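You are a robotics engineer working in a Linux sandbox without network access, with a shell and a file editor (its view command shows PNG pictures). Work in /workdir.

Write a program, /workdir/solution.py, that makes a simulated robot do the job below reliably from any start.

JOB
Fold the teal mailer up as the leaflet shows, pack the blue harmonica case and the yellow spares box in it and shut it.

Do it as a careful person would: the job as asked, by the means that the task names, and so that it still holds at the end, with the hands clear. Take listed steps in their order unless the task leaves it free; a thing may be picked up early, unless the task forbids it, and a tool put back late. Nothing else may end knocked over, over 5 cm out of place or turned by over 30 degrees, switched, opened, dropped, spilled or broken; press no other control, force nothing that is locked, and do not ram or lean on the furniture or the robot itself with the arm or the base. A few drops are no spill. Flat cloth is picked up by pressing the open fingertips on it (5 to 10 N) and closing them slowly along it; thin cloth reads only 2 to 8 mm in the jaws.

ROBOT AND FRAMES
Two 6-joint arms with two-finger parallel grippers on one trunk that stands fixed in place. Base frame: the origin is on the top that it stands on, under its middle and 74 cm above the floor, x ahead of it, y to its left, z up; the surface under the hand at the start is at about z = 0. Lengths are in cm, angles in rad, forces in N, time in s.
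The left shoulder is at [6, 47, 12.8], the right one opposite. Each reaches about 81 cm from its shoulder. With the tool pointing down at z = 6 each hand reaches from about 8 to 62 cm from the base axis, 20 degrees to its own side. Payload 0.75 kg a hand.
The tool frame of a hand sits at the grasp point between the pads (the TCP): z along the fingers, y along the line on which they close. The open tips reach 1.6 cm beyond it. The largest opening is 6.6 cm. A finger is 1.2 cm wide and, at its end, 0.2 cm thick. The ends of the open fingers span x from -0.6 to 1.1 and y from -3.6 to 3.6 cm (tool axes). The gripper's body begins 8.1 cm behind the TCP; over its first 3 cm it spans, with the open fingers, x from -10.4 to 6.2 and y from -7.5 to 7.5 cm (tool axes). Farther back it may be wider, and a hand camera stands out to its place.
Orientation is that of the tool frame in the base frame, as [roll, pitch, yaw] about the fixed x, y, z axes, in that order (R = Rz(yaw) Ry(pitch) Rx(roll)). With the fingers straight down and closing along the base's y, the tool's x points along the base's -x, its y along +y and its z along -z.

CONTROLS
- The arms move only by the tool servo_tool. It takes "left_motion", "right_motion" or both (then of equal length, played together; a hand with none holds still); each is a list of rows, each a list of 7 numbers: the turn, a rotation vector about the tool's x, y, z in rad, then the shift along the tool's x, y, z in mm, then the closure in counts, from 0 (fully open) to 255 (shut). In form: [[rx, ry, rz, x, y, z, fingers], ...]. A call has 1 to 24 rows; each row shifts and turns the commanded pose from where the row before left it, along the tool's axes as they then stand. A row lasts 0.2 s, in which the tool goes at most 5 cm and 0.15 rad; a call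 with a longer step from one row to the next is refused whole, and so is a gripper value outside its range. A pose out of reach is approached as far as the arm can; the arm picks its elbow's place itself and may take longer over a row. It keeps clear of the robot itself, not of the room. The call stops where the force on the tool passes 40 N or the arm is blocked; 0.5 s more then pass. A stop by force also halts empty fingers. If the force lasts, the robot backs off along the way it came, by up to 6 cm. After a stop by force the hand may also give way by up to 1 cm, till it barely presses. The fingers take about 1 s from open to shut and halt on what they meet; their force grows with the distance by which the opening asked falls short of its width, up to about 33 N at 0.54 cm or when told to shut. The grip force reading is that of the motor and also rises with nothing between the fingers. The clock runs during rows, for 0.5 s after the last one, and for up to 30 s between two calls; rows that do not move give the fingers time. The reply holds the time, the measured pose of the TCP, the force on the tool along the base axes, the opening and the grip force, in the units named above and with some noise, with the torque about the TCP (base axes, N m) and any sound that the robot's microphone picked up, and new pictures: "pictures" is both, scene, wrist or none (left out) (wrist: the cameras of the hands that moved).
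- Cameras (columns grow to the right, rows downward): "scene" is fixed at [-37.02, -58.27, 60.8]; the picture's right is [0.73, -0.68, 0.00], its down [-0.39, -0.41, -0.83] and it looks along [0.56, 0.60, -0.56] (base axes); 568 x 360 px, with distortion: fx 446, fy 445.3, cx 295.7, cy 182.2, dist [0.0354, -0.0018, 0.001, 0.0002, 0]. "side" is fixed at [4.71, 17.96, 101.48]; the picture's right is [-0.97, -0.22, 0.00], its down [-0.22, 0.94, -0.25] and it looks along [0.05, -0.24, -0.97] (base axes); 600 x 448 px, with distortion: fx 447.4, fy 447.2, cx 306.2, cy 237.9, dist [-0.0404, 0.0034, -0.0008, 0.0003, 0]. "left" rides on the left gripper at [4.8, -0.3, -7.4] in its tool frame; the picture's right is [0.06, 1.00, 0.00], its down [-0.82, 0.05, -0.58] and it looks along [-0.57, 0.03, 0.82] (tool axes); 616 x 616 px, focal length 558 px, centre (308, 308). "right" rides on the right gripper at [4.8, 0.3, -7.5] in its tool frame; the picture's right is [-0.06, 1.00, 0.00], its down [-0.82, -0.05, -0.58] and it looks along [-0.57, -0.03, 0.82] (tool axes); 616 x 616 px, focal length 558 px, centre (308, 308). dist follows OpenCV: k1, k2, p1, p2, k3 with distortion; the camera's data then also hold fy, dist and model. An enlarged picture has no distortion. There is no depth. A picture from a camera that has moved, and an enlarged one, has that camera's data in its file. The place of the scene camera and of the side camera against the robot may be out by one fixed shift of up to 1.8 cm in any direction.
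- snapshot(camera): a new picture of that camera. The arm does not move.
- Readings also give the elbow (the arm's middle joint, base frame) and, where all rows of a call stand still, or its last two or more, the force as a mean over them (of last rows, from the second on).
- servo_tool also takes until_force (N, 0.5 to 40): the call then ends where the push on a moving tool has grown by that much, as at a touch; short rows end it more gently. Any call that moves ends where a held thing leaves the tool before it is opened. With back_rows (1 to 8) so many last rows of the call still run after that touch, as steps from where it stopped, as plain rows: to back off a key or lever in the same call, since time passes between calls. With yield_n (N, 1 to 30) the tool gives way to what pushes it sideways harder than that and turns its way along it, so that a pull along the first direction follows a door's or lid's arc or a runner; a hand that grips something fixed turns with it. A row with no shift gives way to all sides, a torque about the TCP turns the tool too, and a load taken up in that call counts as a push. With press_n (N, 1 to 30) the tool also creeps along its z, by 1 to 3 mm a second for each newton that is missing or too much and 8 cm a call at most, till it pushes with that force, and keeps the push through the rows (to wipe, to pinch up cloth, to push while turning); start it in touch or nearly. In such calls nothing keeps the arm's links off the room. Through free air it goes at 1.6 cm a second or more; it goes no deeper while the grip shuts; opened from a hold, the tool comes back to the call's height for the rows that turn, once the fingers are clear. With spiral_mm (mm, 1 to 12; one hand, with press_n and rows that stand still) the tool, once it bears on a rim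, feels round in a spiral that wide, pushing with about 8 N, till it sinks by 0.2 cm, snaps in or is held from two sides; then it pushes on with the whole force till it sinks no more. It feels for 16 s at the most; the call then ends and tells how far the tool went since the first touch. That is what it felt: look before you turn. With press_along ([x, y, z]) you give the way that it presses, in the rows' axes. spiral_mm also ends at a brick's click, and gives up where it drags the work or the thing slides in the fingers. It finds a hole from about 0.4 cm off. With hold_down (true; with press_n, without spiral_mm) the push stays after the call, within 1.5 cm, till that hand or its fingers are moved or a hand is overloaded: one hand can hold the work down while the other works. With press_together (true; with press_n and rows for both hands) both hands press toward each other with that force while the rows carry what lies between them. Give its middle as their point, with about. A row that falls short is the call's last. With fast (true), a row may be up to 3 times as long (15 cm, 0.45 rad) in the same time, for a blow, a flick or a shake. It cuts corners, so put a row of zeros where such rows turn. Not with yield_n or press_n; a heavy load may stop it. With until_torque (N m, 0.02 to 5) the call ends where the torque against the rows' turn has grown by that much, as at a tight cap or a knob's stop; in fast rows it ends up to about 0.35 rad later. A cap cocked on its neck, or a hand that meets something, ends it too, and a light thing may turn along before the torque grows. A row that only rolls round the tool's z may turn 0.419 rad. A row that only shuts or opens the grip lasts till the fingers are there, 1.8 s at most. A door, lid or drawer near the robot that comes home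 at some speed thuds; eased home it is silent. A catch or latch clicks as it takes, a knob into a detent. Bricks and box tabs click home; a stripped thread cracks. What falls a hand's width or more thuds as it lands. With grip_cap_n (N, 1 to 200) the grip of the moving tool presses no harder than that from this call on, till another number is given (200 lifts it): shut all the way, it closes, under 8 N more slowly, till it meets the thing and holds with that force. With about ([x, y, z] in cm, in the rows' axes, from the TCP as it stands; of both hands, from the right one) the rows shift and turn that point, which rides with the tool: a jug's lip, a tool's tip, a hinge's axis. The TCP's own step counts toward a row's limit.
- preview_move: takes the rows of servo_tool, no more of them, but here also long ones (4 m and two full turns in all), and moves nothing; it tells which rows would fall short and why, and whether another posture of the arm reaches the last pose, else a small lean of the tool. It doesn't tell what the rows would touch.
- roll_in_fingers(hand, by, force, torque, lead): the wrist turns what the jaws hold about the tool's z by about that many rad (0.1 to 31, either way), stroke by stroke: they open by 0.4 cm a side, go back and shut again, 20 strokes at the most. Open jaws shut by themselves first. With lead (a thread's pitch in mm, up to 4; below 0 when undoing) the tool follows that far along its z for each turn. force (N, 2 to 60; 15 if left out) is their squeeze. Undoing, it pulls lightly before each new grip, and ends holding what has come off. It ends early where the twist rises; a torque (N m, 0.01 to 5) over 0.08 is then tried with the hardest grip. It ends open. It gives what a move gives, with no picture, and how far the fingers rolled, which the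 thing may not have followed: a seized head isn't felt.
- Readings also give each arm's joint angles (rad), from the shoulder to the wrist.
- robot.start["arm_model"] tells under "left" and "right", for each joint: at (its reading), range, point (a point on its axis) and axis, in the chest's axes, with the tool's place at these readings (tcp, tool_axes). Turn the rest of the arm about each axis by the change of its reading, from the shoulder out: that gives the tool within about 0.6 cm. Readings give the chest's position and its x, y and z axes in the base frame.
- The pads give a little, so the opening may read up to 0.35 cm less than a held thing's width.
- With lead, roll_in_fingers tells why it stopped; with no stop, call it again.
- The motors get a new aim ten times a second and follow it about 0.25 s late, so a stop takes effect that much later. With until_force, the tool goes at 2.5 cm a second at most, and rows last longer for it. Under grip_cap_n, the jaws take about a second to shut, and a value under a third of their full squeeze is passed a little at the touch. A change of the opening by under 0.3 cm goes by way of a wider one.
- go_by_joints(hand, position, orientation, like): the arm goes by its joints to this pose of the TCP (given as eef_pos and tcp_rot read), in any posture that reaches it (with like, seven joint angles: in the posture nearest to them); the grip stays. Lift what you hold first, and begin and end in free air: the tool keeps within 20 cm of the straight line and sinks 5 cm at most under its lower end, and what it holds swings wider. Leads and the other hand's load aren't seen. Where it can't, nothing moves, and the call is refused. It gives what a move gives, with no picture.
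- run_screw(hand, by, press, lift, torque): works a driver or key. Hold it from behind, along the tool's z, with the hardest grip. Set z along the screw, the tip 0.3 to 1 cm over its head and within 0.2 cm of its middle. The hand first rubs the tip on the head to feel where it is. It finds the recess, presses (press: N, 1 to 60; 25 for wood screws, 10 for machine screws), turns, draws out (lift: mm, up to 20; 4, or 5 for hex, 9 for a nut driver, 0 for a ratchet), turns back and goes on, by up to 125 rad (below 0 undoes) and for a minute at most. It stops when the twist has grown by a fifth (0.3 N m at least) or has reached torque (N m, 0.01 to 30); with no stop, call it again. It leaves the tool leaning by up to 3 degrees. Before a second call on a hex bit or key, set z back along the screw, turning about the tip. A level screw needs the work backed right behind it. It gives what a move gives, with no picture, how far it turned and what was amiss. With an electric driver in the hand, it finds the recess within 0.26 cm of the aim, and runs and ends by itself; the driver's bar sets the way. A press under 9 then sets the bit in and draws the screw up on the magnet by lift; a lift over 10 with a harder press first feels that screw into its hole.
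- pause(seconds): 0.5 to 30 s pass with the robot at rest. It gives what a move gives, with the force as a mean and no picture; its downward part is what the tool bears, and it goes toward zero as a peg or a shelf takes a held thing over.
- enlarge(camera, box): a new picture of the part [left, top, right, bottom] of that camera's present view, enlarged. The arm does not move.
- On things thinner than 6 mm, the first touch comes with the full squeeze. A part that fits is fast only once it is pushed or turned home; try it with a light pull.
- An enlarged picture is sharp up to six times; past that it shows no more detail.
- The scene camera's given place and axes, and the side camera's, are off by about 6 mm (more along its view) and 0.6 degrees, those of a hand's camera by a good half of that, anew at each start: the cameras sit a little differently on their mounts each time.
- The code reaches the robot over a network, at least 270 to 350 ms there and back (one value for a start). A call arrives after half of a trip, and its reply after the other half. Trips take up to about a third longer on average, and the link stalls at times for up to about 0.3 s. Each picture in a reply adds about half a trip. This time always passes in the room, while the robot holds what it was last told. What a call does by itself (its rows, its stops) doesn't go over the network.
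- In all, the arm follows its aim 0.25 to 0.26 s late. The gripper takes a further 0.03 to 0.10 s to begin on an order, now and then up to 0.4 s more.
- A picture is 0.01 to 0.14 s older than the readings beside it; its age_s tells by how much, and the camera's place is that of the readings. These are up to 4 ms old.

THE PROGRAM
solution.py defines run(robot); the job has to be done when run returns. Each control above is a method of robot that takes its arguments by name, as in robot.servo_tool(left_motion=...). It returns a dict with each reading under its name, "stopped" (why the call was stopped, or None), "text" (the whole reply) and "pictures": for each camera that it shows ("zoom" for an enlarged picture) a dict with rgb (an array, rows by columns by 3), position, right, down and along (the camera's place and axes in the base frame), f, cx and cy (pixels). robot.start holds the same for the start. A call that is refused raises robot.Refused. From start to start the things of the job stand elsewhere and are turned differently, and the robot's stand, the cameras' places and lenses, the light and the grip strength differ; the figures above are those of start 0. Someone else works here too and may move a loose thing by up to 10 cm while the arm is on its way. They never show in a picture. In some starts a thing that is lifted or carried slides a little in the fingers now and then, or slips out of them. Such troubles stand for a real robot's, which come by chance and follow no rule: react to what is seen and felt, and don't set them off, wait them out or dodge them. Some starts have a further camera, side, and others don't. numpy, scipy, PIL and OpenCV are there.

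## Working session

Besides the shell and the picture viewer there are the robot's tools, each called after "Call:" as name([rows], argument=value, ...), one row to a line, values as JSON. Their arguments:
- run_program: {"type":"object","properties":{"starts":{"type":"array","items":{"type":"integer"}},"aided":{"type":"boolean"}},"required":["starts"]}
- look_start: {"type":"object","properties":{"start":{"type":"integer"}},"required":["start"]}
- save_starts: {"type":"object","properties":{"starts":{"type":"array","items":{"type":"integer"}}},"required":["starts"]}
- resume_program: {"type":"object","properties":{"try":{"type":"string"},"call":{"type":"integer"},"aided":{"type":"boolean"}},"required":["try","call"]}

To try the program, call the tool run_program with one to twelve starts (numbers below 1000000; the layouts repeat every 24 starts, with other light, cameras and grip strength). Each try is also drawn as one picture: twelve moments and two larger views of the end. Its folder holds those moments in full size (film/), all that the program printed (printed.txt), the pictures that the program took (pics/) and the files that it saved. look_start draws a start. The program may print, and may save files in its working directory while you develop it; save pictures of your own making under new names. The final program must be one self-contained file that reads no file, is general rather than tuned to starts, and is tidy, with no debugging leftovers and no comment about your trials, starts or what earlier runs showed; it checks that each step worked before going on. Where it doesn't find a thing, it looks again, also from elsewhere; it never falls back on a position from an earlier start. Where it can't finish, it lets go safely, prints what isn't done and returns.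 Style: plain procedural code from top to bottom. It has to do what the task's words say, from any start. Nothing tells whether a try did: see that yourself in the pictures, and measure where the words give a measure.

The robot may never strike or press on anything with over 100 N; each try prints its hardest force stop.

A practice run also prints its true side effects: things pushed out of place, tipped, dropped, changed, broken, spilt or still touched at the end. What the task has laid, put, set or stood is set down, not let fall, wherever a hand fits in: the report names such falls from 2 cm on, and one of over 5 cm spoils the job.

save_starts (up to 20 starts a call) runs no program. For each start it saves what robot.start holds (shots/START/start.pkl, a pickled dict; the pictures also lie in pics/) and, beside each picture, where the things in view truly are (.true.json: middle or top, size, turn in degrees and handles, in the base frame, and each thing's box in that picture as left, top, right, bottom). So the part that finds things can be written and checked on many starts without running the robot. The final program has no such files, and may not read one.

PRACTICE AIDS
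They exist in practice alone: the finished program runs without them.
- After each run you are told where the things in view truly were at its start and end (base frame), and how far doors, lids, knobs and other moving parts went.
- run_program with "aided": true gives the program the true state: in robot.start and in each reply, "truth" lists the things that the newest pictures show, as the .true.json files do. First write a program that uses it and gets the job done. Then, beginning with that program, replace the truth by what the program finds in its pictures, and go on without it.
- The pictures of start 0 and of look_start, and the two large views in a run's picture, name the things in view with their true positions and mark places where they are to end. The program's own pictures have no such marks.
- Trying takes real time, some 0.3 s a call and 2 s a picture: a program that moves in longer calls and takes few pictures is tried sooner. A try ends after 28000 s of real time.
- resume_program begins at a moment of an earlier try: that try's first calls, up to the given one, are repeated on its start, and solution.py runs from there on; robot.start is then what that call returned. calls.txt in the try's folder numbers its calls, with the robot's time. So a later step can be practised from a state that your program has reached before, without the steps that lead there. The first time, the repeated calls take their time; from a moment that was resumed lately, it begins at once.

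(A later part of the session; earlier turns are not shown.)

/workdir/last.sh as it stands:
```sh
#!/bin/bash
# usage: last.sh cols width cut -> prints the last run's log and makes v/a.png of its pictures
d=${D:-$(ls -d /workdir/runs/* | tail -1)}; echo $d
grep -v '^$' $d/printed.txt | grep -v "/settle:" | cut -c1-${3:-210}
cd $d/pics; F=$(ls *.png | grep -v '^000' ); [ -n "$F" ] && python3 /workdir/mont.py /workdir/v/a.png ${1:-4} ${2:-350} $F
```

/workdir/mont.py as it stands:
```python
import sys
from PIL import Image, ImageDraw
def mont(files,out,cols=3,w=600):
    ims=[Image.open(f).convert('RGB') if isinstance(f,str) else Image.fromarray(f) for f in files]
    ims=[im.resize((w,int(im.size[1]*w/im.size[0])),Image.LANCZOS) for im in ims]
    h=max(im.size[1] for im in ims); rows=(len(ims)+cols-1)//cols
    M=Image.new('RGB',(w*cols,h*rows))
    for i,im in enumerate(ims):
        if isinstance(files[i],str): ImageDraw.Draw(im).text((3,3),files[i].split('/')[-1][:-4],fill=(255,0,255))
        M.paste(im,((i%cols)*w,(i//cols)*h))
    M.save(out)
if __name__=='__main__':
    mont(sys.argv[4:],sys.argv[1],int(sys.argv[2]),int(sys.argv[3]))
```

```bash
cd /workdir && ./last.sh 4 320 170 | grep -v 'travel:'
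```

```text
/workdir/runs/023_start9
82 t=193.8 ears/hold:479 | l -0.0 5.2 0.2 e -0 2 -2 F -5 12 17 w 0.00 
83 t=None see/zoom:445 side box[26.0, -16.5, 0.2] yaw-6 BW=80 FW=87 LBE=-8 LFE=-12
85 t=202.0 ears/sweep:546 | r 3.4 -12.6 3.5 e 3 -45 -12 F 13 1 -7 w 0.00 
86 t=205.1 ears/sweep:546 | r 3.1 -7.9 4.8 e -0 -0 1 F -5 -10 -0 w 0.00 
87 t=208.9 ears/sweep:546
88 t=None sweep/zoom:445 side box[26.0, -16.5, 0.2] yaw-6 BW=67 FW=87 LBE=-8 LFE=-12 RBE=124 RFE=-12
89 t=212.3 ears/sweep:547 | r 3.0 -12.2 3.4 e -1 1 -0 F -10 -2 0 w 0.00 
90 t=None see/zoom:445 side box[26.0, -16.6, 0.2] yaw-6 BW=67 FW=87 LBE=-8 LFE=-12 RBE=71 RFE=-12
93 t=225.5 ears/sweep:546 | r -2.2 -9.8 3.6 e 4 -19 -7 F -10 -32 8 w 0.00 
94 t=226.7 ears/sweep:546 | r -2.2 -9.7 3.6 e 3 -18 -7 F -10 -36 6 w 0.00 
95 t=230.5 ears/sweep:546
96 t=None sweep/zoom:445 side box[27.9, -15.4, 0.5] yaw2 tilt2 BW=72 FW=105 LBE=-8 LFE=-12 LOW=3 RBE=71 RFE=24 ROW=-5
97 t=234.3 ears/sweep:547 | r -2.9 -11.7 3.1 e -2 7 1 F 2 -1 4 w 0.00 
98 t=None see/zoom:445 side box[28.0, -15.6, 0.2] yaw3 BW=72 FW=88 LBE=-8 LFE=-12 RBE=71 RFE=20
=== mark ears at call 98
103 t=251.2 ears2/hold:479 | r 0.0 -5.4 0.3 e 0 1 -0 F 1 1 18 w 0.00 
104 t=None see/zoom:445 side box[28.1, -17.8, 0.2] yaw1 BW=74 FW=88 LBE=-8 LFE=-12 LLW=2 RBE=70 RFE=20
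106 t=260.1 ears2/sweep:546 | l 3.1 10.2 4.9 e -5 23 0 F -6 22 -1 w 0.00 
107 t=262.1 ears2/sweep:546 | l 3.5 8.0 4.9 e -1 1 -0 F -7 23 -1 w 0.00 
108 t=266.0 ears2/sweep:546
109 t=None sweep/zoom:445 side box[28.6, -18.1, 0.2] yaw-1 BW=72 FW=88 LBE=120 LFE=-12 LLW=21 RBE=70 RFE=20
110 t=269.3 ears2/sweep:547 | l 3.4 12.4 3.4 e 0 0 -3 F 3 -6 2 w 0.00 
111 t=None see/zoom:445 side box[28.6, -18.1, 0.2] yaw-1 BW=72 FW=88 LBE=68 LFE=-12 LLW=21 RBE=70 RFE=20
114 t=281.6 ears2/sweep:546 | l -2.2 8.1 4.4 e 3 2 1 F -4 21 0 w 0.00 
115 t=285.5 ears2/sweep:546
116 t=None sweep/zoom:445 side box[28.6, -18.0, 0.2] yaw-1 BW=72 FW=77 LBE=68 LFE=133 LLW=21 RBE=70 RFE=20
117 t=287.8 ears2/sweep:547 | l -2.7 12.2 3.0 e -1 -1 -0 F 6 -17 -3 w 0.00 
118 t=None see/zoom:445 side box[28.6, -18.0, 0.2] yaw-1 BW=72 FW=74 LBE=68 LFE=76 LLW=21 RBE=70 RFE=20
=== mark ears2 at call 118
```

```bash
cd /workdir && ls && ls src dev old && cat src/a_geom.py src/b_card.py src/c_arm.py
```

```text
base.py
dev
dry.py
last.sh
mk.sh
mont.py
old
pics
runs
shots
solution.py
src
start0
v
dev:
box.py
e6.py
e7.py
e8.py
e9.py
harness.py
kin.py
lib1.py
prim.py

old:
an1.py
an2.py
an3.py
an4.py
an5.py
e1.py
e2.py
e3.py
e4.py
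e5.py
lib0.py
rect.py

src:
a_geom.py
b_card.py
c_arm.py
d_way.py
"""Folds the teal mailer, packs the two goods into it and shuts it.

Lengths are in cm, angles of the card and the tool in degrees, joint angles in rad.
A hand's position is that of its fingertips. The mailer's own axes are u (toward
the lid), v (to the left of that) and z, from the middle of its floor.
"""
import cv2
import numpy as np
from scipy import ndimage
from scipy.optimize import least_squares
from scipy.spatial import ConvexHull, cKDTree
from scipy.spatial.transform import Rotation

HANDS = ('left', 'right')
SIDE = {'left': 1, 'right': -1}
OTHER = {'left': 'right', 'right': 'left'}


# ---------------------------------------------------------------- geometry

def sind(a):
    return np.sin(np.radians(a))


def cosd(a):
    return np.cos(np.radians(a))


def unit(v):
    return np.asarray(v, float) / np.linalg.norm(v)


def turn_x(a):
    c, s = np.cos(a), np.sin(a)
    return np.array([[1, 0, 0], [0, c, -s], [0, s, c]])


def turn_y(a):
    c, s = np.cos(a), np.sin(a)
    return np.array([[c, 0, s], [0, 1, 0], [-s, 0, c]])


def turn_z(a):
    c, s = np.cos(a), np.sin(a)
    return np.array([[c, -s, 0], [s, c, 0], [0, 0, 1]])


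def turn(vector):
    return cv2.Rodrigues(np.array(vector, float))[0]


def turn_between(R0, R1):
    return Rotation.from_matrix(R0.T @ R1).as_rotvec()


def lean(azimuth, elevation, roll):
    """Tool axes with the wrist in that direction from the tips; at roll 0 the camera is underneath."""
    a, e, r = np.radians([azimuth, 90 - elevation, roll])
    return turn_z(a) @ turn_y(e) @ turn_z(r) @ np.diag([1., -1, -1])


# ---------------------------------------------------------------- the card

CARD = 0.3
HALF_U, HALF_V, WALL = 5.65, 10.32, 7.3
EAR_V, LID_V, LID_U, TUCK_U = 10.0, 9.2, 12.95, 23.92


def mirrored(half):
    return half + [(u, -v) for u, v in half[::-1]]


def oblong(u0, u1, v0, v1):
    return [(u0, v0), (u1, v0), (u1, v1), (u0, v1)]


def cut_panels():
    """name: (parent, point on the crease, axis of the crease, outline), all in the flat blank."""
    panels = {
        'floor': (None, None, None, oblong(-HALF_U, HALF_U, -HALF_V, HALF_V)),
        'front': ('floor', (-HALF_U, 0), (0, 1), mirrored(
            [(-HALF_U, EAR_V), (-LID_U, EAR_V), (-LID_U, 1.1), (-12.2, 0.8), (-11.85, 0.01)])),
        'back': ('floor', (HALF_U, 0), (0, -1), oblong(HALF_U, LID_U, -EAR_V, EAR_V)),
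        'lid': ('back', (LID_U, 0), (0, -1), oblong(LID_U, TUCK_U, -LID_V, LID_V)),
        'tuck': ('lid', (TUCK_U, 0), (0, -1), mirrored(
            [(TUCK_U, 8.72), (28.2, 8.72), (29.1, 8.55), (29.85, 8.05), (30.35, 7.3), (30.52, 6.4)]))}
    ear = [(5.95, EAR_V), (5.95, 14.8), (6.35, 15.2), (11.1, 15.2), (12.5, 12.8), (12.7, EAR_V)]
    wing = [(13.2, LID_V), (13.3, 10.1), (13.65, 11.1), (14.25, 12.2), (15.1, 13.3), (16.3, 14.45),
            (17.8, 15.55), (20.95, 15.55), (23.2, LID_V)]
    for side, s in SIDE.items():
        for name, parent, v, outline in (
                ('back ear', 'back', EAR_V, ear),
                ('front ear', 'front', EAR_V, [(-u, v) for u, v in ear]),
                ('wing', 'lid', LID_V, wing),
                ('outer', 'floor', HALF_V, oblong(-5.75, 5.75, HALF_V, 17.62)),
                ('top', side + ' outer', 17.62, oblong(-5.35, 5.35, 17.62, 18.3)),
                ('inner', side + ' top', 18.3, [(-5.33, 18.3), (5.33, 18.3), (5.05, 25.4), (-5.05, 25.4)])):
            panels[f'{side} {name}'] = (parent, (0, s * v), (s, 0), [(a, s * b) for a, b in outline])
    return panels


PANELS = cut_panels()
HULLS = {name: ConvexHull(panel[3]).equations for name, panel in PANELS.items()}
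BOX = {'place': np.zeros(3), 'folds': {}}


def box_frame(place=None):
    x, y, heading = BOX['place'] if place is None else place
    return turn_z(np.radians(heading)), np.array([x, y, 0.])


def panel_frames(folds):
    """For each panel the turn and shift that take it from the flat blank's mid-plane to the mailer's axes."""
    frames = {'floor': (np.eye(3), np.array([0, 0, CARD / 2]))}
    for name, (parent, point, axis, _) in list(PANELS.items())[1:]:
        R, t = frames[parent]
        point = np.array([*point, 0.])
        H = turn(np.radians(folds.get(name, 0)) * np.array([*axis, 0.]))
        frames[name] = (R @ H, t + R @ (point - H @ point))
    return frames


def on_panel(name, folds, point):
    R, t = panel_frames(folds)[name]
    return R @ point + t


# ---------------------------------------------------------------- the arms

TIP, OPEN = 1.6, 6.6
UPPER_ARM, ELBOW_KINK, FOREARM, HAND = np.hypot(30, 6), np.arctan2(6, 30), 30.0, 21.6
LOW = np.array([-3.054, -1.815, 0.035, -3.054, -1.832, -3.054])
HIGH = np.array([3.054, 1.221, 3.106, 3.054, 2.199, 3.054])
SLACK = np.array([2.5, 17, 7, 3.5, 4, 3.5]) / 1000
STIFFNESS = np.array([145, 200, 330, 100, 133, 30]) * 100.0
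ARM = {hand: {} for hand in HANDS}
LAST = {}


def shoulder(hand):
    return np.array([6, 47 * SIDE[hand], 12.8])


def forward(hand, q):
    """Fingertips, tool axes, and a point on and the axis of each joint."""
    m = -SIDE[hand]
    base = turn_z(m * q[0])
    upper = base @ turn_y(q[1])
    elbow = shoulder(hand) + upper @ [6, 0, 30]
    fore = upper @ turn_y(q[2] - np.pi / 2)
    wrist = elbow + FOREARM * fore[:, 0]
    rolled = fore @ turn_x(m * q[3])
    bent = rolled @ turn_y(q[4])
    R = bent @ turn_x(m * q[5]) @ turn_y(np.pi / 2)
    points = [shoulder(hand), shoulder(hand), elbow, wrist, wrist, wrist]
    axes = [m * base[:, 2], base[:, 1], base[:, 1], m * fore[:, 0], rolled[:, 1], m * bent[:, 0]]
    return wrist + HAND * R[:, 2], R, np.array(points), np.array(axes)


def inverse(hand, tip, R, near=None):
    """Joint angles for that pose; of the two postures of the wrist the one nearer to `near`."""
    m = -SIDE[hand]
    w = tip - HAND * R[:, 2] - shoulder(hand)
    d = min(np.linalg.norm(w), UPPER_ARM + FOREARM - 0.01)
    yaw = np.arctan2(w[1], w[0])
    rise = np.arccos((UPPER_ARM ** 2 + d * d - FOREARM ** 2) / (2 * UPPER_ARM * d))
    q1 = np.arctan2(np.hypot(w[0], w[1]), w[2]) - rise - ELBOW_KINK
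    q2 = np.pi - np.arccos((UPPER_ARM ** 2 + FOREARM ** 2 - d * d) / (2 * UPPER_ARM * FOREARM)) + ELBOW_KINK
    M = (turn_z(yaw) @ turn_y(q1 + q2 - np.pi / 2)).T @ R @ turn_y(-np.pi / 2)
    both = [np.array([m * yaw, q1, q2, m * np.arctan2(s * M[1, 0], -s * M[2, 0]),
                      s * np.arccos(np.clip(M[0, 0], -1, 1)), m * np.arctan2(s * M[0, 1], s * M[0, 2])])
            for s in (1, -1)]
    return both[0] if near is None else min(both, key=lambda q: np.abs(q - near).sum())


def read_joints(hand, reply=None):
    reply = reply or LAST
    R = Rotation.from_euler('xyz', reply[hand + '_tcp_rot']).as_matrix()
    return inverse(hand, reply[hand + '_eef_pos'] + TIP * R[:, 2], R, np.delete(reply[hand + '_joint angles'], 2))


def hand_pose(hand):
    """Where the hand truly is: the readings, with the joints' zero errors taken out."""
    return forward(hand, read_joints(hand) + ARM[hand]['zero'])[:2]


def take_over(hand, opening):
    """Go on from where the arm is read to be."""
    arm, q = ARM[hand], read_joints(hand)
    arm.update(sent=forward(hand, q)[:2], q=q + arm['zero'], aim=(*hand_pose(hand), opening, np.zeros(3)),
               lag=np.zeros(6), travel=np.zeros(6), trim=np.zeros(6))


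def wake(robot):
    LAST.update(robot.start)
    for hand in HANDS:
        ARM[hand].update(zero=np.zeros(6), sag=np.zeros(6))
        take_over(hand, OPEN)


def command_for(hand, aim):
    """The pose to ask for: the aim, led by as much as friction, sag and the wanted push will hold the arm back."""
    arm = ARM[hand]
    tip, R, _, push = aim
    q = inverse(hand, tip, R, arm['q'])
    step = q - arm['q']
    lag = np.clip(arm['lag'] + step / 0.002, -1, 1)
    travel = np.where(np.abs(lag) < 1, 0, arm['travel'] * (lag == arm['lag']) + np.abs(step))
    trim = arm['trim'] * np.exp(-np.abs(step).max() / 0.3) * np.clip(1 - np.abs(lag - arm['lag']), 0, 1)
    _, _, points, axes = forward(hand, q)
    strain = np.sum(axes * np.cross(tip - points, push), axis=1) / STIFFNESS
    arm.update(q=q, aim=aim, lag=lag, travel=travel, trim=trim)
    return forward(hand, q - arm['zero'] + SLACK * lag + trim + arm['sag'] + strain)[:2]


def rows_for(aims):
    """The rows that take the hands to their next aims: one, or as many as the step's length needs."""
    steps, rows = {}, {}
    for hand, aim in aims.items():
        tip0, R0 = ARM[hand]['sent']
        tip1, R1 = ARM[hand]['sent'] = command_for(hand, aim)
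        steps[hand] = turn_between(R0, R1), R0.T @ (tip1 - TIP * R1[:, 2] - tip0 + TIP * R0[:, 2])
    n = 1 + int(max(max(np.linalg.norm(a) / 0.148, np.linalg.norm(b) / 4.9) for a, b in steps.values()))
    for hand, (swing, shift) in steps.items():
        fingers = round(255 * (1 - aims[hand][2] / OPEN))
        rows[hand] = [[float(x) for x in (*(swing / n), *(turn(-swing * i / n) @ shift * 10 / n), fingers)]
                      for i in range(n)]
    return rows


def play(robot, tracks, **options):
    """Send each hand's aims, a row apart. False if the robot stopped on the way."""
    rows = {hand: [] for hand in tracks}
    for aims in zip(*tracks.values()):
        for hand, more in rows_for(dict(zip(tracks, aims))).items():
            rows[hand] += more
    LAST['heard'] = ''
    for first in range(0, max(map(len, rows.values())), 24):
        LAST.update(robot.servo_tool(**{h + '_motion': r[first:first + 24] for h, r in rows.items()}, **options))
        LAST['heard'] += LAST['text']
        if LAST['stopped']:
            for hand in tracks:
                take_over(hand, OPEN * (1 - rows[hand][first][6] / 255))
            return False
    for hand in tracks:
        arm = ARM[hand]
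        if not arm['aim'][3].any():
            miss = arm['q'] - arm['zero'] - read_joints(hand)
            gain = np.where(arm['travel'] > 0.015, [.3, .6, .4, .2, .3, .2], 0)
            arm['sag'] = np.clip(arm['sag'] + gain * miss, -0.02, 0.02)
    return True


def between(hand, start, q0, goal, by_joints):
    """The poses from one aim to the next, as a function of the share gone."""
    q1 = inverse(hand, *goal[:2])
    swing = turn_between(start[1], goal[1])
    return lambda t: (start[0] + t * (goal[0] - start[0]),
                      forward(hand, q0 + t * (q1 - q0))[1] if by_joints else start[1] @ turn(t * swing),
                      goal[2], start[3] + t * (goal[3] - start[3]))


def move(robot, ways, speed=15, by_joints=False, **options):
    """Take each hand through its list of aims (tips, axes, opening, push), in step with the other hand."""
    tracks = {hand: [ARM[hand]['aim']] for hand in ways}
    for k in range(max(map(len, ways.values()))):
        paths, rows = {}, 1
        for hand, way in ways.items():
            start, goal = tracks[hand][-1], way[min(k, len(way) - 1)]
            paths[hand] = between(hand, start, inverse(hand, *start[:2]), goal, by_joints)
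            axes = [paths[hand](t)[1] for t in np.linspace(0, 1, 9)]
            swing = 8 * max(np.linalg.norm(turn_between(a, b)) for a, b in zip(axes, axes[1:]))
            rows = max(rows, np.linalg.norm(goal[0] - start[0]) / (0.2 * speed), swing / 0.115)
        rows = int(np.ceil(rows - 1e-6))
        for hand in ways:
            tracks[hand] += [paths[hand](i / rows) for i in range(1, rows + 1)]
    return play(robot, {hand: track[1:] for hand, track in tracks.items()}, **options)


def settle(robot, *hands, within=0.15):
    """Work off what the arms still miss their aims by."""
    for _ in range(3):
        off = [h for h in hands if np.linalg.norm(hand_pose(h)[0] - ARM[h]['aim'][0]) > within]
        if not off:
            return
        for hand in off:
            arm = ARM[hand]
            miss = arm['q'] - arm['zero'] - read_joints(hand)
            lag = np.where(np.abs(miss) > 0.002, np.sign(miss), arm['lag'])
            arm.update(trim=np.where(np.abs(lag - arm['lag']) < 0.5, arm['trim'] + 0.9 * miss, 0), lag=lag)
        play(robot, {hand: [ARM[hand]['aim']] * 2 for hand in off})


def aim_at(point, R, opening=0.0, push=(0, 0, 0), finger=0, place=None):
    """An aim from figures in the mailer's axes; with `finger` (1 or -1) the point is that finger's tip."""
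    B, origin = box_frame(place)
    return origin + B @ (point - R @ [0.3, finger * (opening / 2 + 0.1), 0]), B @ R, opening, B @ push


def shifted(hand, shift, opening=None):
    """The hand's present aim, moved along the base's axes and without any push."""
    tip, R, now, _ = ARM[hand]['aim']
    return tip + shift, R, now if opening is None else opening, np.zeros(3)
```

```bash
cd /workdir && cat src/d_way.py dev/harness.py dev/prim.py mk.sh last.sh
```

```text
# ---------------------------------------------------------------- free ways

ROOM = {'leaflet': (np.array([1., 0]), 40.0)}


def shell(x, y, back, step=1.3):
    """Points on the faces of a block, in tool axes from the fingertips."""
    grid = np.stack(np.meshgrid(*[np.linspace(a, b, 2 + int((b - a) / step)) for a, b in (x, y, back)],
                                indexing='ij'), -1)
    outside = np.ones(grid.shape[:3], bool)
    outside[1:-1, 1:-1, 1:-1] = False
    return grid[outside] * [1, 1, -1]


GRIPPER = np.vstack([shell((-2.3, 2.3), (-7.5, 7.5), (9.2, 11.3)), shell((4.1, 6.2), (-1.5, 1.5), (8.7, 10.5)),
                     shell((-11.7, -6.5), (-2.2, 2.2), (11.2, 15.3), 2), shell((-6, -3), (-2.2, 2.2), (11.5, 13), 2),
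                     shell((-4, 2.5), (-3.5, 3.5), (12, 23), 2.5)])
FINGER = np.array([(x, y, -back) for back, thick in ((0, 0.15), (1.3, 0.7), (2.7, 1.3), (4, 1.85), (5.5, 2.4), (7, 2.6))
                   for x in (-0.2 - 0.35 * back, 0.85 + 0.28 * back) for y in (0, thick)])


def hand_points(hand, q, opening):
    tip, R, joints, axes = forward(hand, q)
    finger = FINGER + [0, opening / 2, 0]
    ring = [3.3 * (cosd(a) * axes[2] + sind(a) * np.cross(axes[2], axes[3])) for a in range(0, 360, 60)]
    forearm = (np.linspace(joints[2], joints[3], 10)[:, None] + ring).reshape(-1, 3)
    return np.vstack([tip + np.vstack([finger, finger * [1, -1, 1], GRIPPER]) @ R.T, forearm])


def gaps_to_card(points):
    B, origin = box_frame()
    points, gaps = (points - origin) @ B, np.full(len(points), 4.0)
    for name, (R, t) in panel_frames(BOX['folds']).items():
        close = np.flatnonzero(np.abs((points - t) @ R[:, 2]) < 4)
        local, edges = (points[close] - t) @ R, HULLS[name]
        beside = np.max(local[:, :2] @ edges[:, :2].T + edges[:, 2], axis=1, initial=0)
        gaps[close] = np.minimum(gaps[close], np.hypot(beside, local[:, 2]))
    return gaps


def clearances(hand, aims):
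    """For each aim, how near the hand comes to the card, the room, the other arm or the end of a joint."""
    joints = np.array([inverse(hand, *aim[:2]) for aim in aims])
    P = np.vstack([hand_points(hand, q, aim[2]) for q, aim in zip(joints, aims)])
    x, y, z = P.T
    other = ARM[OTHER[hand]]
    normal, edge = ROOM['leaflet']
    gaps = np.min([
        z, gaps_to_card(P),
        np.hypot(x, y) - np.where(z < 10, 6, 3.5),
        np.hypot(x - 6, np.abs(y) - 47) - np.where(z < 3, 11, np.where(z < 20, 7.5, -9)),
        np.where((y > 10) & (x < 30), z - 3.2, 9),
        np.where((y < 18) & (z < 28), edge + 0.55 * z - P[:, :2] @ normal, 9),
        np.where((y > 29) | (y < -41), z - 6, 9),
        cKDTree(hand_points(OTHER[hand], other['q'], other['aim'][2])).query(P, distance_upper_bound=6)[0] - 1.5,
    ], axis=0).reshape(len(aims), -1).min(axis=1)
    stretch = [np.linalg.norm(forward(hand, q)[0] - aim[0]) for q, aim in zip(joints, aims)]
    return np.min([gaps, 15 * np.minimum(joints - LOW, HIGH - joints).min(axis=1), 12 * (joints[:, 4] - 0.1),
                   12 * (2.85 - joints[:, 2]), 4 - 20 * np.array(stretch)], axis=0)


def leg_cost(hand, start, goal):
    length = np.linalg.norm(goal[0] - start[0]) + 10 * np.abs(inverse(hand, *goal[:2]) - inverse(hand, *start[:2]))[3:].max()
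    path = between(hand, start, inverse(hand, *start[:2]), goal, True)
    gaps = clearances(hand, [path(t) for t in np.linspace(0, 1, 2 + int(length / 2))])
    return length * (1 + np.mean(300 * np.exp(-2.5 * np.maximum(gaps, -1))))


def free_way(hand, goal):
    """The cheapest of some ways that back off first, then turn and cross over, then close in."""
    start = (*ARM[hand]['aim'][:3], np.zeros(3))
    B, s = box_frame()[0], SIDE[hand]

    def corners(aim):
        shifts = [B @ d for d in ((0, 0, 0.1), (0, 0, 5), (0, 0, 10), (0, 7 * s, 4), (-5, 0, 10), (-3, 7 * s, 10),
                                  (0, 14 * s, 7))] + [-7 * aim[1][:, 2]]
        return [(aim[0] + d, *aim[1:]) for d in shifts]

    outs = [(leg_cost(hand, start, c), c) for c in corners(start)]
    ins = [(leg_cost(hand, c, goal), c) for c in corners(goal)]
    best, way = np.inf, None
    for (a, first), (b, second) in sorted(((o, i) for o in outs for i in ins), key=lambda p: p[0][0] + p[1][0]):
        if a + b + np.linalg.norm(first[0] - second[0]) < best:
            cost = a + b + leg_cost(hand, first, second)
            if cost < best:
                best, way = cost, [first, second, goal]
    return way


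def travel(robot, hand, goal):
    return move(robot, {hand: free_way(hand, goal)}, speed=20, by_joints=True)

# ---- development harness
import pickle, copy, sys, traceback, time
np.set_printoptions(precision=2, suppress=True, linewidth=200)
DQ9={'left':np.radians([0.53,0.64,-0.75,-1.99,0.57,1.57]),'right':np.radians([-0.47,0.48,-0.31,-0.33,1.38,-2.16])}
TRUTH={}; LOG=[]; DEV={}
STATE=[k for k in ('ARM','BOX','TRUTH','DEV','CAL','ROOM') if k in globals()]
TN={'back wall':'back','front wall':'front','lid':'lid','tuck flap':'tuck'}
for s_ in HANDS:
    for a_,b_ in (('back ear',)*2,('front ear',)*2,('lid wing','wing'),('outer wall','outer'),('wall top','top'),('inner wall','inner')): TN[f'{s_} {a_}']=f'{s_} {b_}'
def angles(r):
    s=''
    for t in sorted(r.get('truth',[]),key=lambda t:t['name']):
        if t['name']=='teal mailer': s+=f" box{t['centre']} yaw{t['yaw']+90:.0f}"+(f" tilt{t['tilt']}" if t['tilt'] else '')
        elif 'now' in t and abs(t['now'])>=1.5: s+=' '+''.join(w[0] for w in t['name'].split()[2:]).upper()+f"={t['now']:.0f}"
    return s
class Logged:
    def __init__(s,robot,n=0): s.r=robot; s.start=robot.start; s.Refused=robot.Refused; s.n=n
    def __getattr__(s,name):
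        f=getattr(s.r,name)
        def call(**kw):
            st=[fr for fr in traceback.extract_stack()[:-1] if fr.name not in ('play','move','<listcomp>','<dictcomp>')]
            tag='/'.join(fr.name for fr in st[-2:] if fr.name not in('run','main'))+f':{st[-1].lineno}'
            DEV['tag']=tag
            r=f(**kw); s.n+=1
            for t in r.get('truth',[]) if r.get('pictures') else []: TRUTH[t['name']]=t
            LOG.append(dict(n=s.n,tag=tag,r=r,aim={h:ARM[h]['aim'] for h in HANDS},box=copy.deepcopy(BOX)))
            line=f"{s.n} t={r.get('clock')} {tag}"
            if name=='servo_tool':
                LAST.update(r); B,c=box_frame()
                for h in HANDS:
                    if h+'_motion' in kw:
                        p,R=hand_pose(h); e=B.T@(p-ARM[h]['aim'][0]); p=B.T@(p+0.3*R[:,0]-c)
                        f1=lambda v,d:' '.join(f'{x:.{d}f}' for x in v)
                        line+=f" | {h[0]} {f1(p,1)} e {f1(e*10,0)} F {f1(r[h+'_ft_force'],0)} w {r[h+'_width']:.2f}"
                line+=' '+' '.join(l for l in r['text'].split('\n') if not l.startswith(('left_','right_','chest','clock','left joints','right joints')))
            if r.get('pictures'): line+=' '+str(kw.get('camera',''))+angles(r)
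            if not DEV.get('quiet'): print(line)
            return r
        return call
def mark(robot,name):
    LOG.append(dict(mark=name,n=robot.n,state=copy.deepcopy({k:globals()[k] for k in STATE})))
    print(f'=== mark {name} at call {robot.n}')
def zoom(robot,P=(3,0,4),rad=20,cam='side'):
    B,o=box_frame(); P=o+B@P
    c=DEV['cams'][cam]; d=P-c['position']; z=d@c['along']; q=[c['cx']+c['f']*(d@c['right'])/z,c['cy']+c['f']*(d@c['down'])/z]
    k=rad*c['f']/np.linalg.norm(d); H,W=c['rgb'].shape[:2]
    return robot.enlarge(camera=cam,box=[int(np.clip(q[0]-k*1.3,0,W-20)),int(np.clip(q[1]-k*0.9,0,H-20)),int(np.clip(q[0]+k*1.3,20,W)),int(np.clip(q[1]+k*0.9,20,H))])
def true_box():
    t=TRUTH['teal mailer']; BOX['place']=np.array([*t['centre'][:2],t['yaw']+90.])
def run(robot):
    robot=Logged(robot); stage=None
    if RESUME:
        import glob
        e=[e for e in pickle.load(open(glob.glob(f'/workdir/runs/{RESUME[0]}*/log.pkl')[0],'rb')) if e.get('mark')==RESUME[1]][-1]
        for k,v in e['state'].items(): globals()[k].update(v)
        LAST.update(robot.start); robot.n=e['n']; stage=RESUME[1]; LOG.append(e)
    else:
        DEV['cams']=robot.start['pictures']; TRUTH.update({t['name']:t for t in robot.start.get('truth',[])}); wake(robot)
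        LOG.append(dict(n=0,tag='start',r=robot.start))
    try:
        names=[f.__name__ for f in STEPS]
        for f in STEPS[names.index(stage)+1 if stage else 0:]:
            f(robot); mark(robot,f.__name__)
    except Exception: traceback.print_exc(file=sys.stdout)
    finally:
        if not DEV.get('dry'): pickle.dump(LOG,open('log.pkl','wb')); print('\n'*3000)
def V(*a): return np.array(a,float)
def see(robot,*a):
    zoom(robot,*a)
    if not DEV.get('dry'):
        true_box()
        for k,n in TN.items():
            if 'teal mailer '+k in [t['name'] for t in LOG[-1]['r']['truth']]: BOX['folds'][n]=TRUTH['teal mailer '+k]['now']
def F(**k):
    f=dict(BOX['folds']); f.update({a.replace('_',' '):b for a,b in k.items()}); return f
def at(aim,folds):
    if DEV.get('dry'): DEV.setdefault('ff',{})[tuple(np.round(aim[0],4))]=folds
    return aim
def hold(robot,h,uv,R,force=9,w=OPEN):
    travel(robot,h,aim_at(V(*uv,1.5),R,w)); settle(robot,h,within=0.4)
    move(robot,{h:[aim_at(V(*uv,0.35),R,w),aim_at(V(*uv,0.35),R,w,V(0,0,-force))]},speed=3)
def pry(robot,h,hinge,az,r,el,roll,upto=45,cap=7):
    out=V(cosd(az),sind(az),0); up=V(0,0,1); H=V(*hinge,0.05); R=lean(az,el,roll); f=-np.sign(R[2,1])
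    def P(a,dr=0,dz=0,w=OPEN,F=0,wg=OPEN):
        tip,RR,_,push=aim_at(H+(r+dr)*(out*cosd(a)+up*sind(a))+dz*up,R,wg,-F*up,f); return tip,RR,w,push
    for _ in range(4):
        travel(robot,h,P(0,0.7,3)); move(robot,{h:[P(0,0.7,1)]}); settle(robot,h,within=0.25)
        move(robot,{h:[P(0,0.7,0,OPEN,3)]},speed=3)
        move(robot,{h:[P(0,-0.4,0,OPEN,2)]},speed=3)
        move(robot,{h:[P(0,-0.2,0,0,2,5.4)]*2},speed=1,grip_cap_n=cap)
        move(robot,{h:[P(0,-0.6,0,0,1,5.5)]+[P(a,-0.6,0,0,0,5.5) for a in (0,1,2,4,6,9,12)]+[P(a,-0.4,0,0,0,5.5) for a in range(15,upto+1,3)]},speed=3)
        ok=DEV.get('dry') or LAST[h+'_width']>1.2
        if ok: robot.pause(seconds=2)
        move(robot,{h:[P(upto,0.3,0,OPEN,0,5.4)]*2},speed=5,grip_cap_n=200)
        if ok: return P
        print('PRY FAILED'); see(robot)
    assert 0
#!/bin/bash
# usage: mk.sh experiment [run mark]
cd /workdir; (cat src/*.py dev/harness.py dev/prim.py dev/$1.py; if [ -n "$2" ]; then echo "RESUME=('$2','$3')"; else echo "RESUME=None"; fi) > solution.py
[ -n "$2" ] && grep -H "mark $3 " runs/$2*/printed.txt; python3 -c "compile(open('solution.py').read(),'s','exec')"
#!/bin/bash
# usage: last.sh cols width cut -> prints the last run's log and makes v/a.png of its pictures
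d=${D:-$(ls -d /workdir/runs/* | tail -1)}; echo $d
grep -v '^$' $d/printed.txt | grep -v "/settle:" | cut -c1-${3:-210}
cd $d/pics; F=$(ls *.png | grep -v '^000' ); [ -n "$F" ] && python3 /workdir/mont.py /workdir/v/a.png ${1:-4} ${2:-350} $F
```

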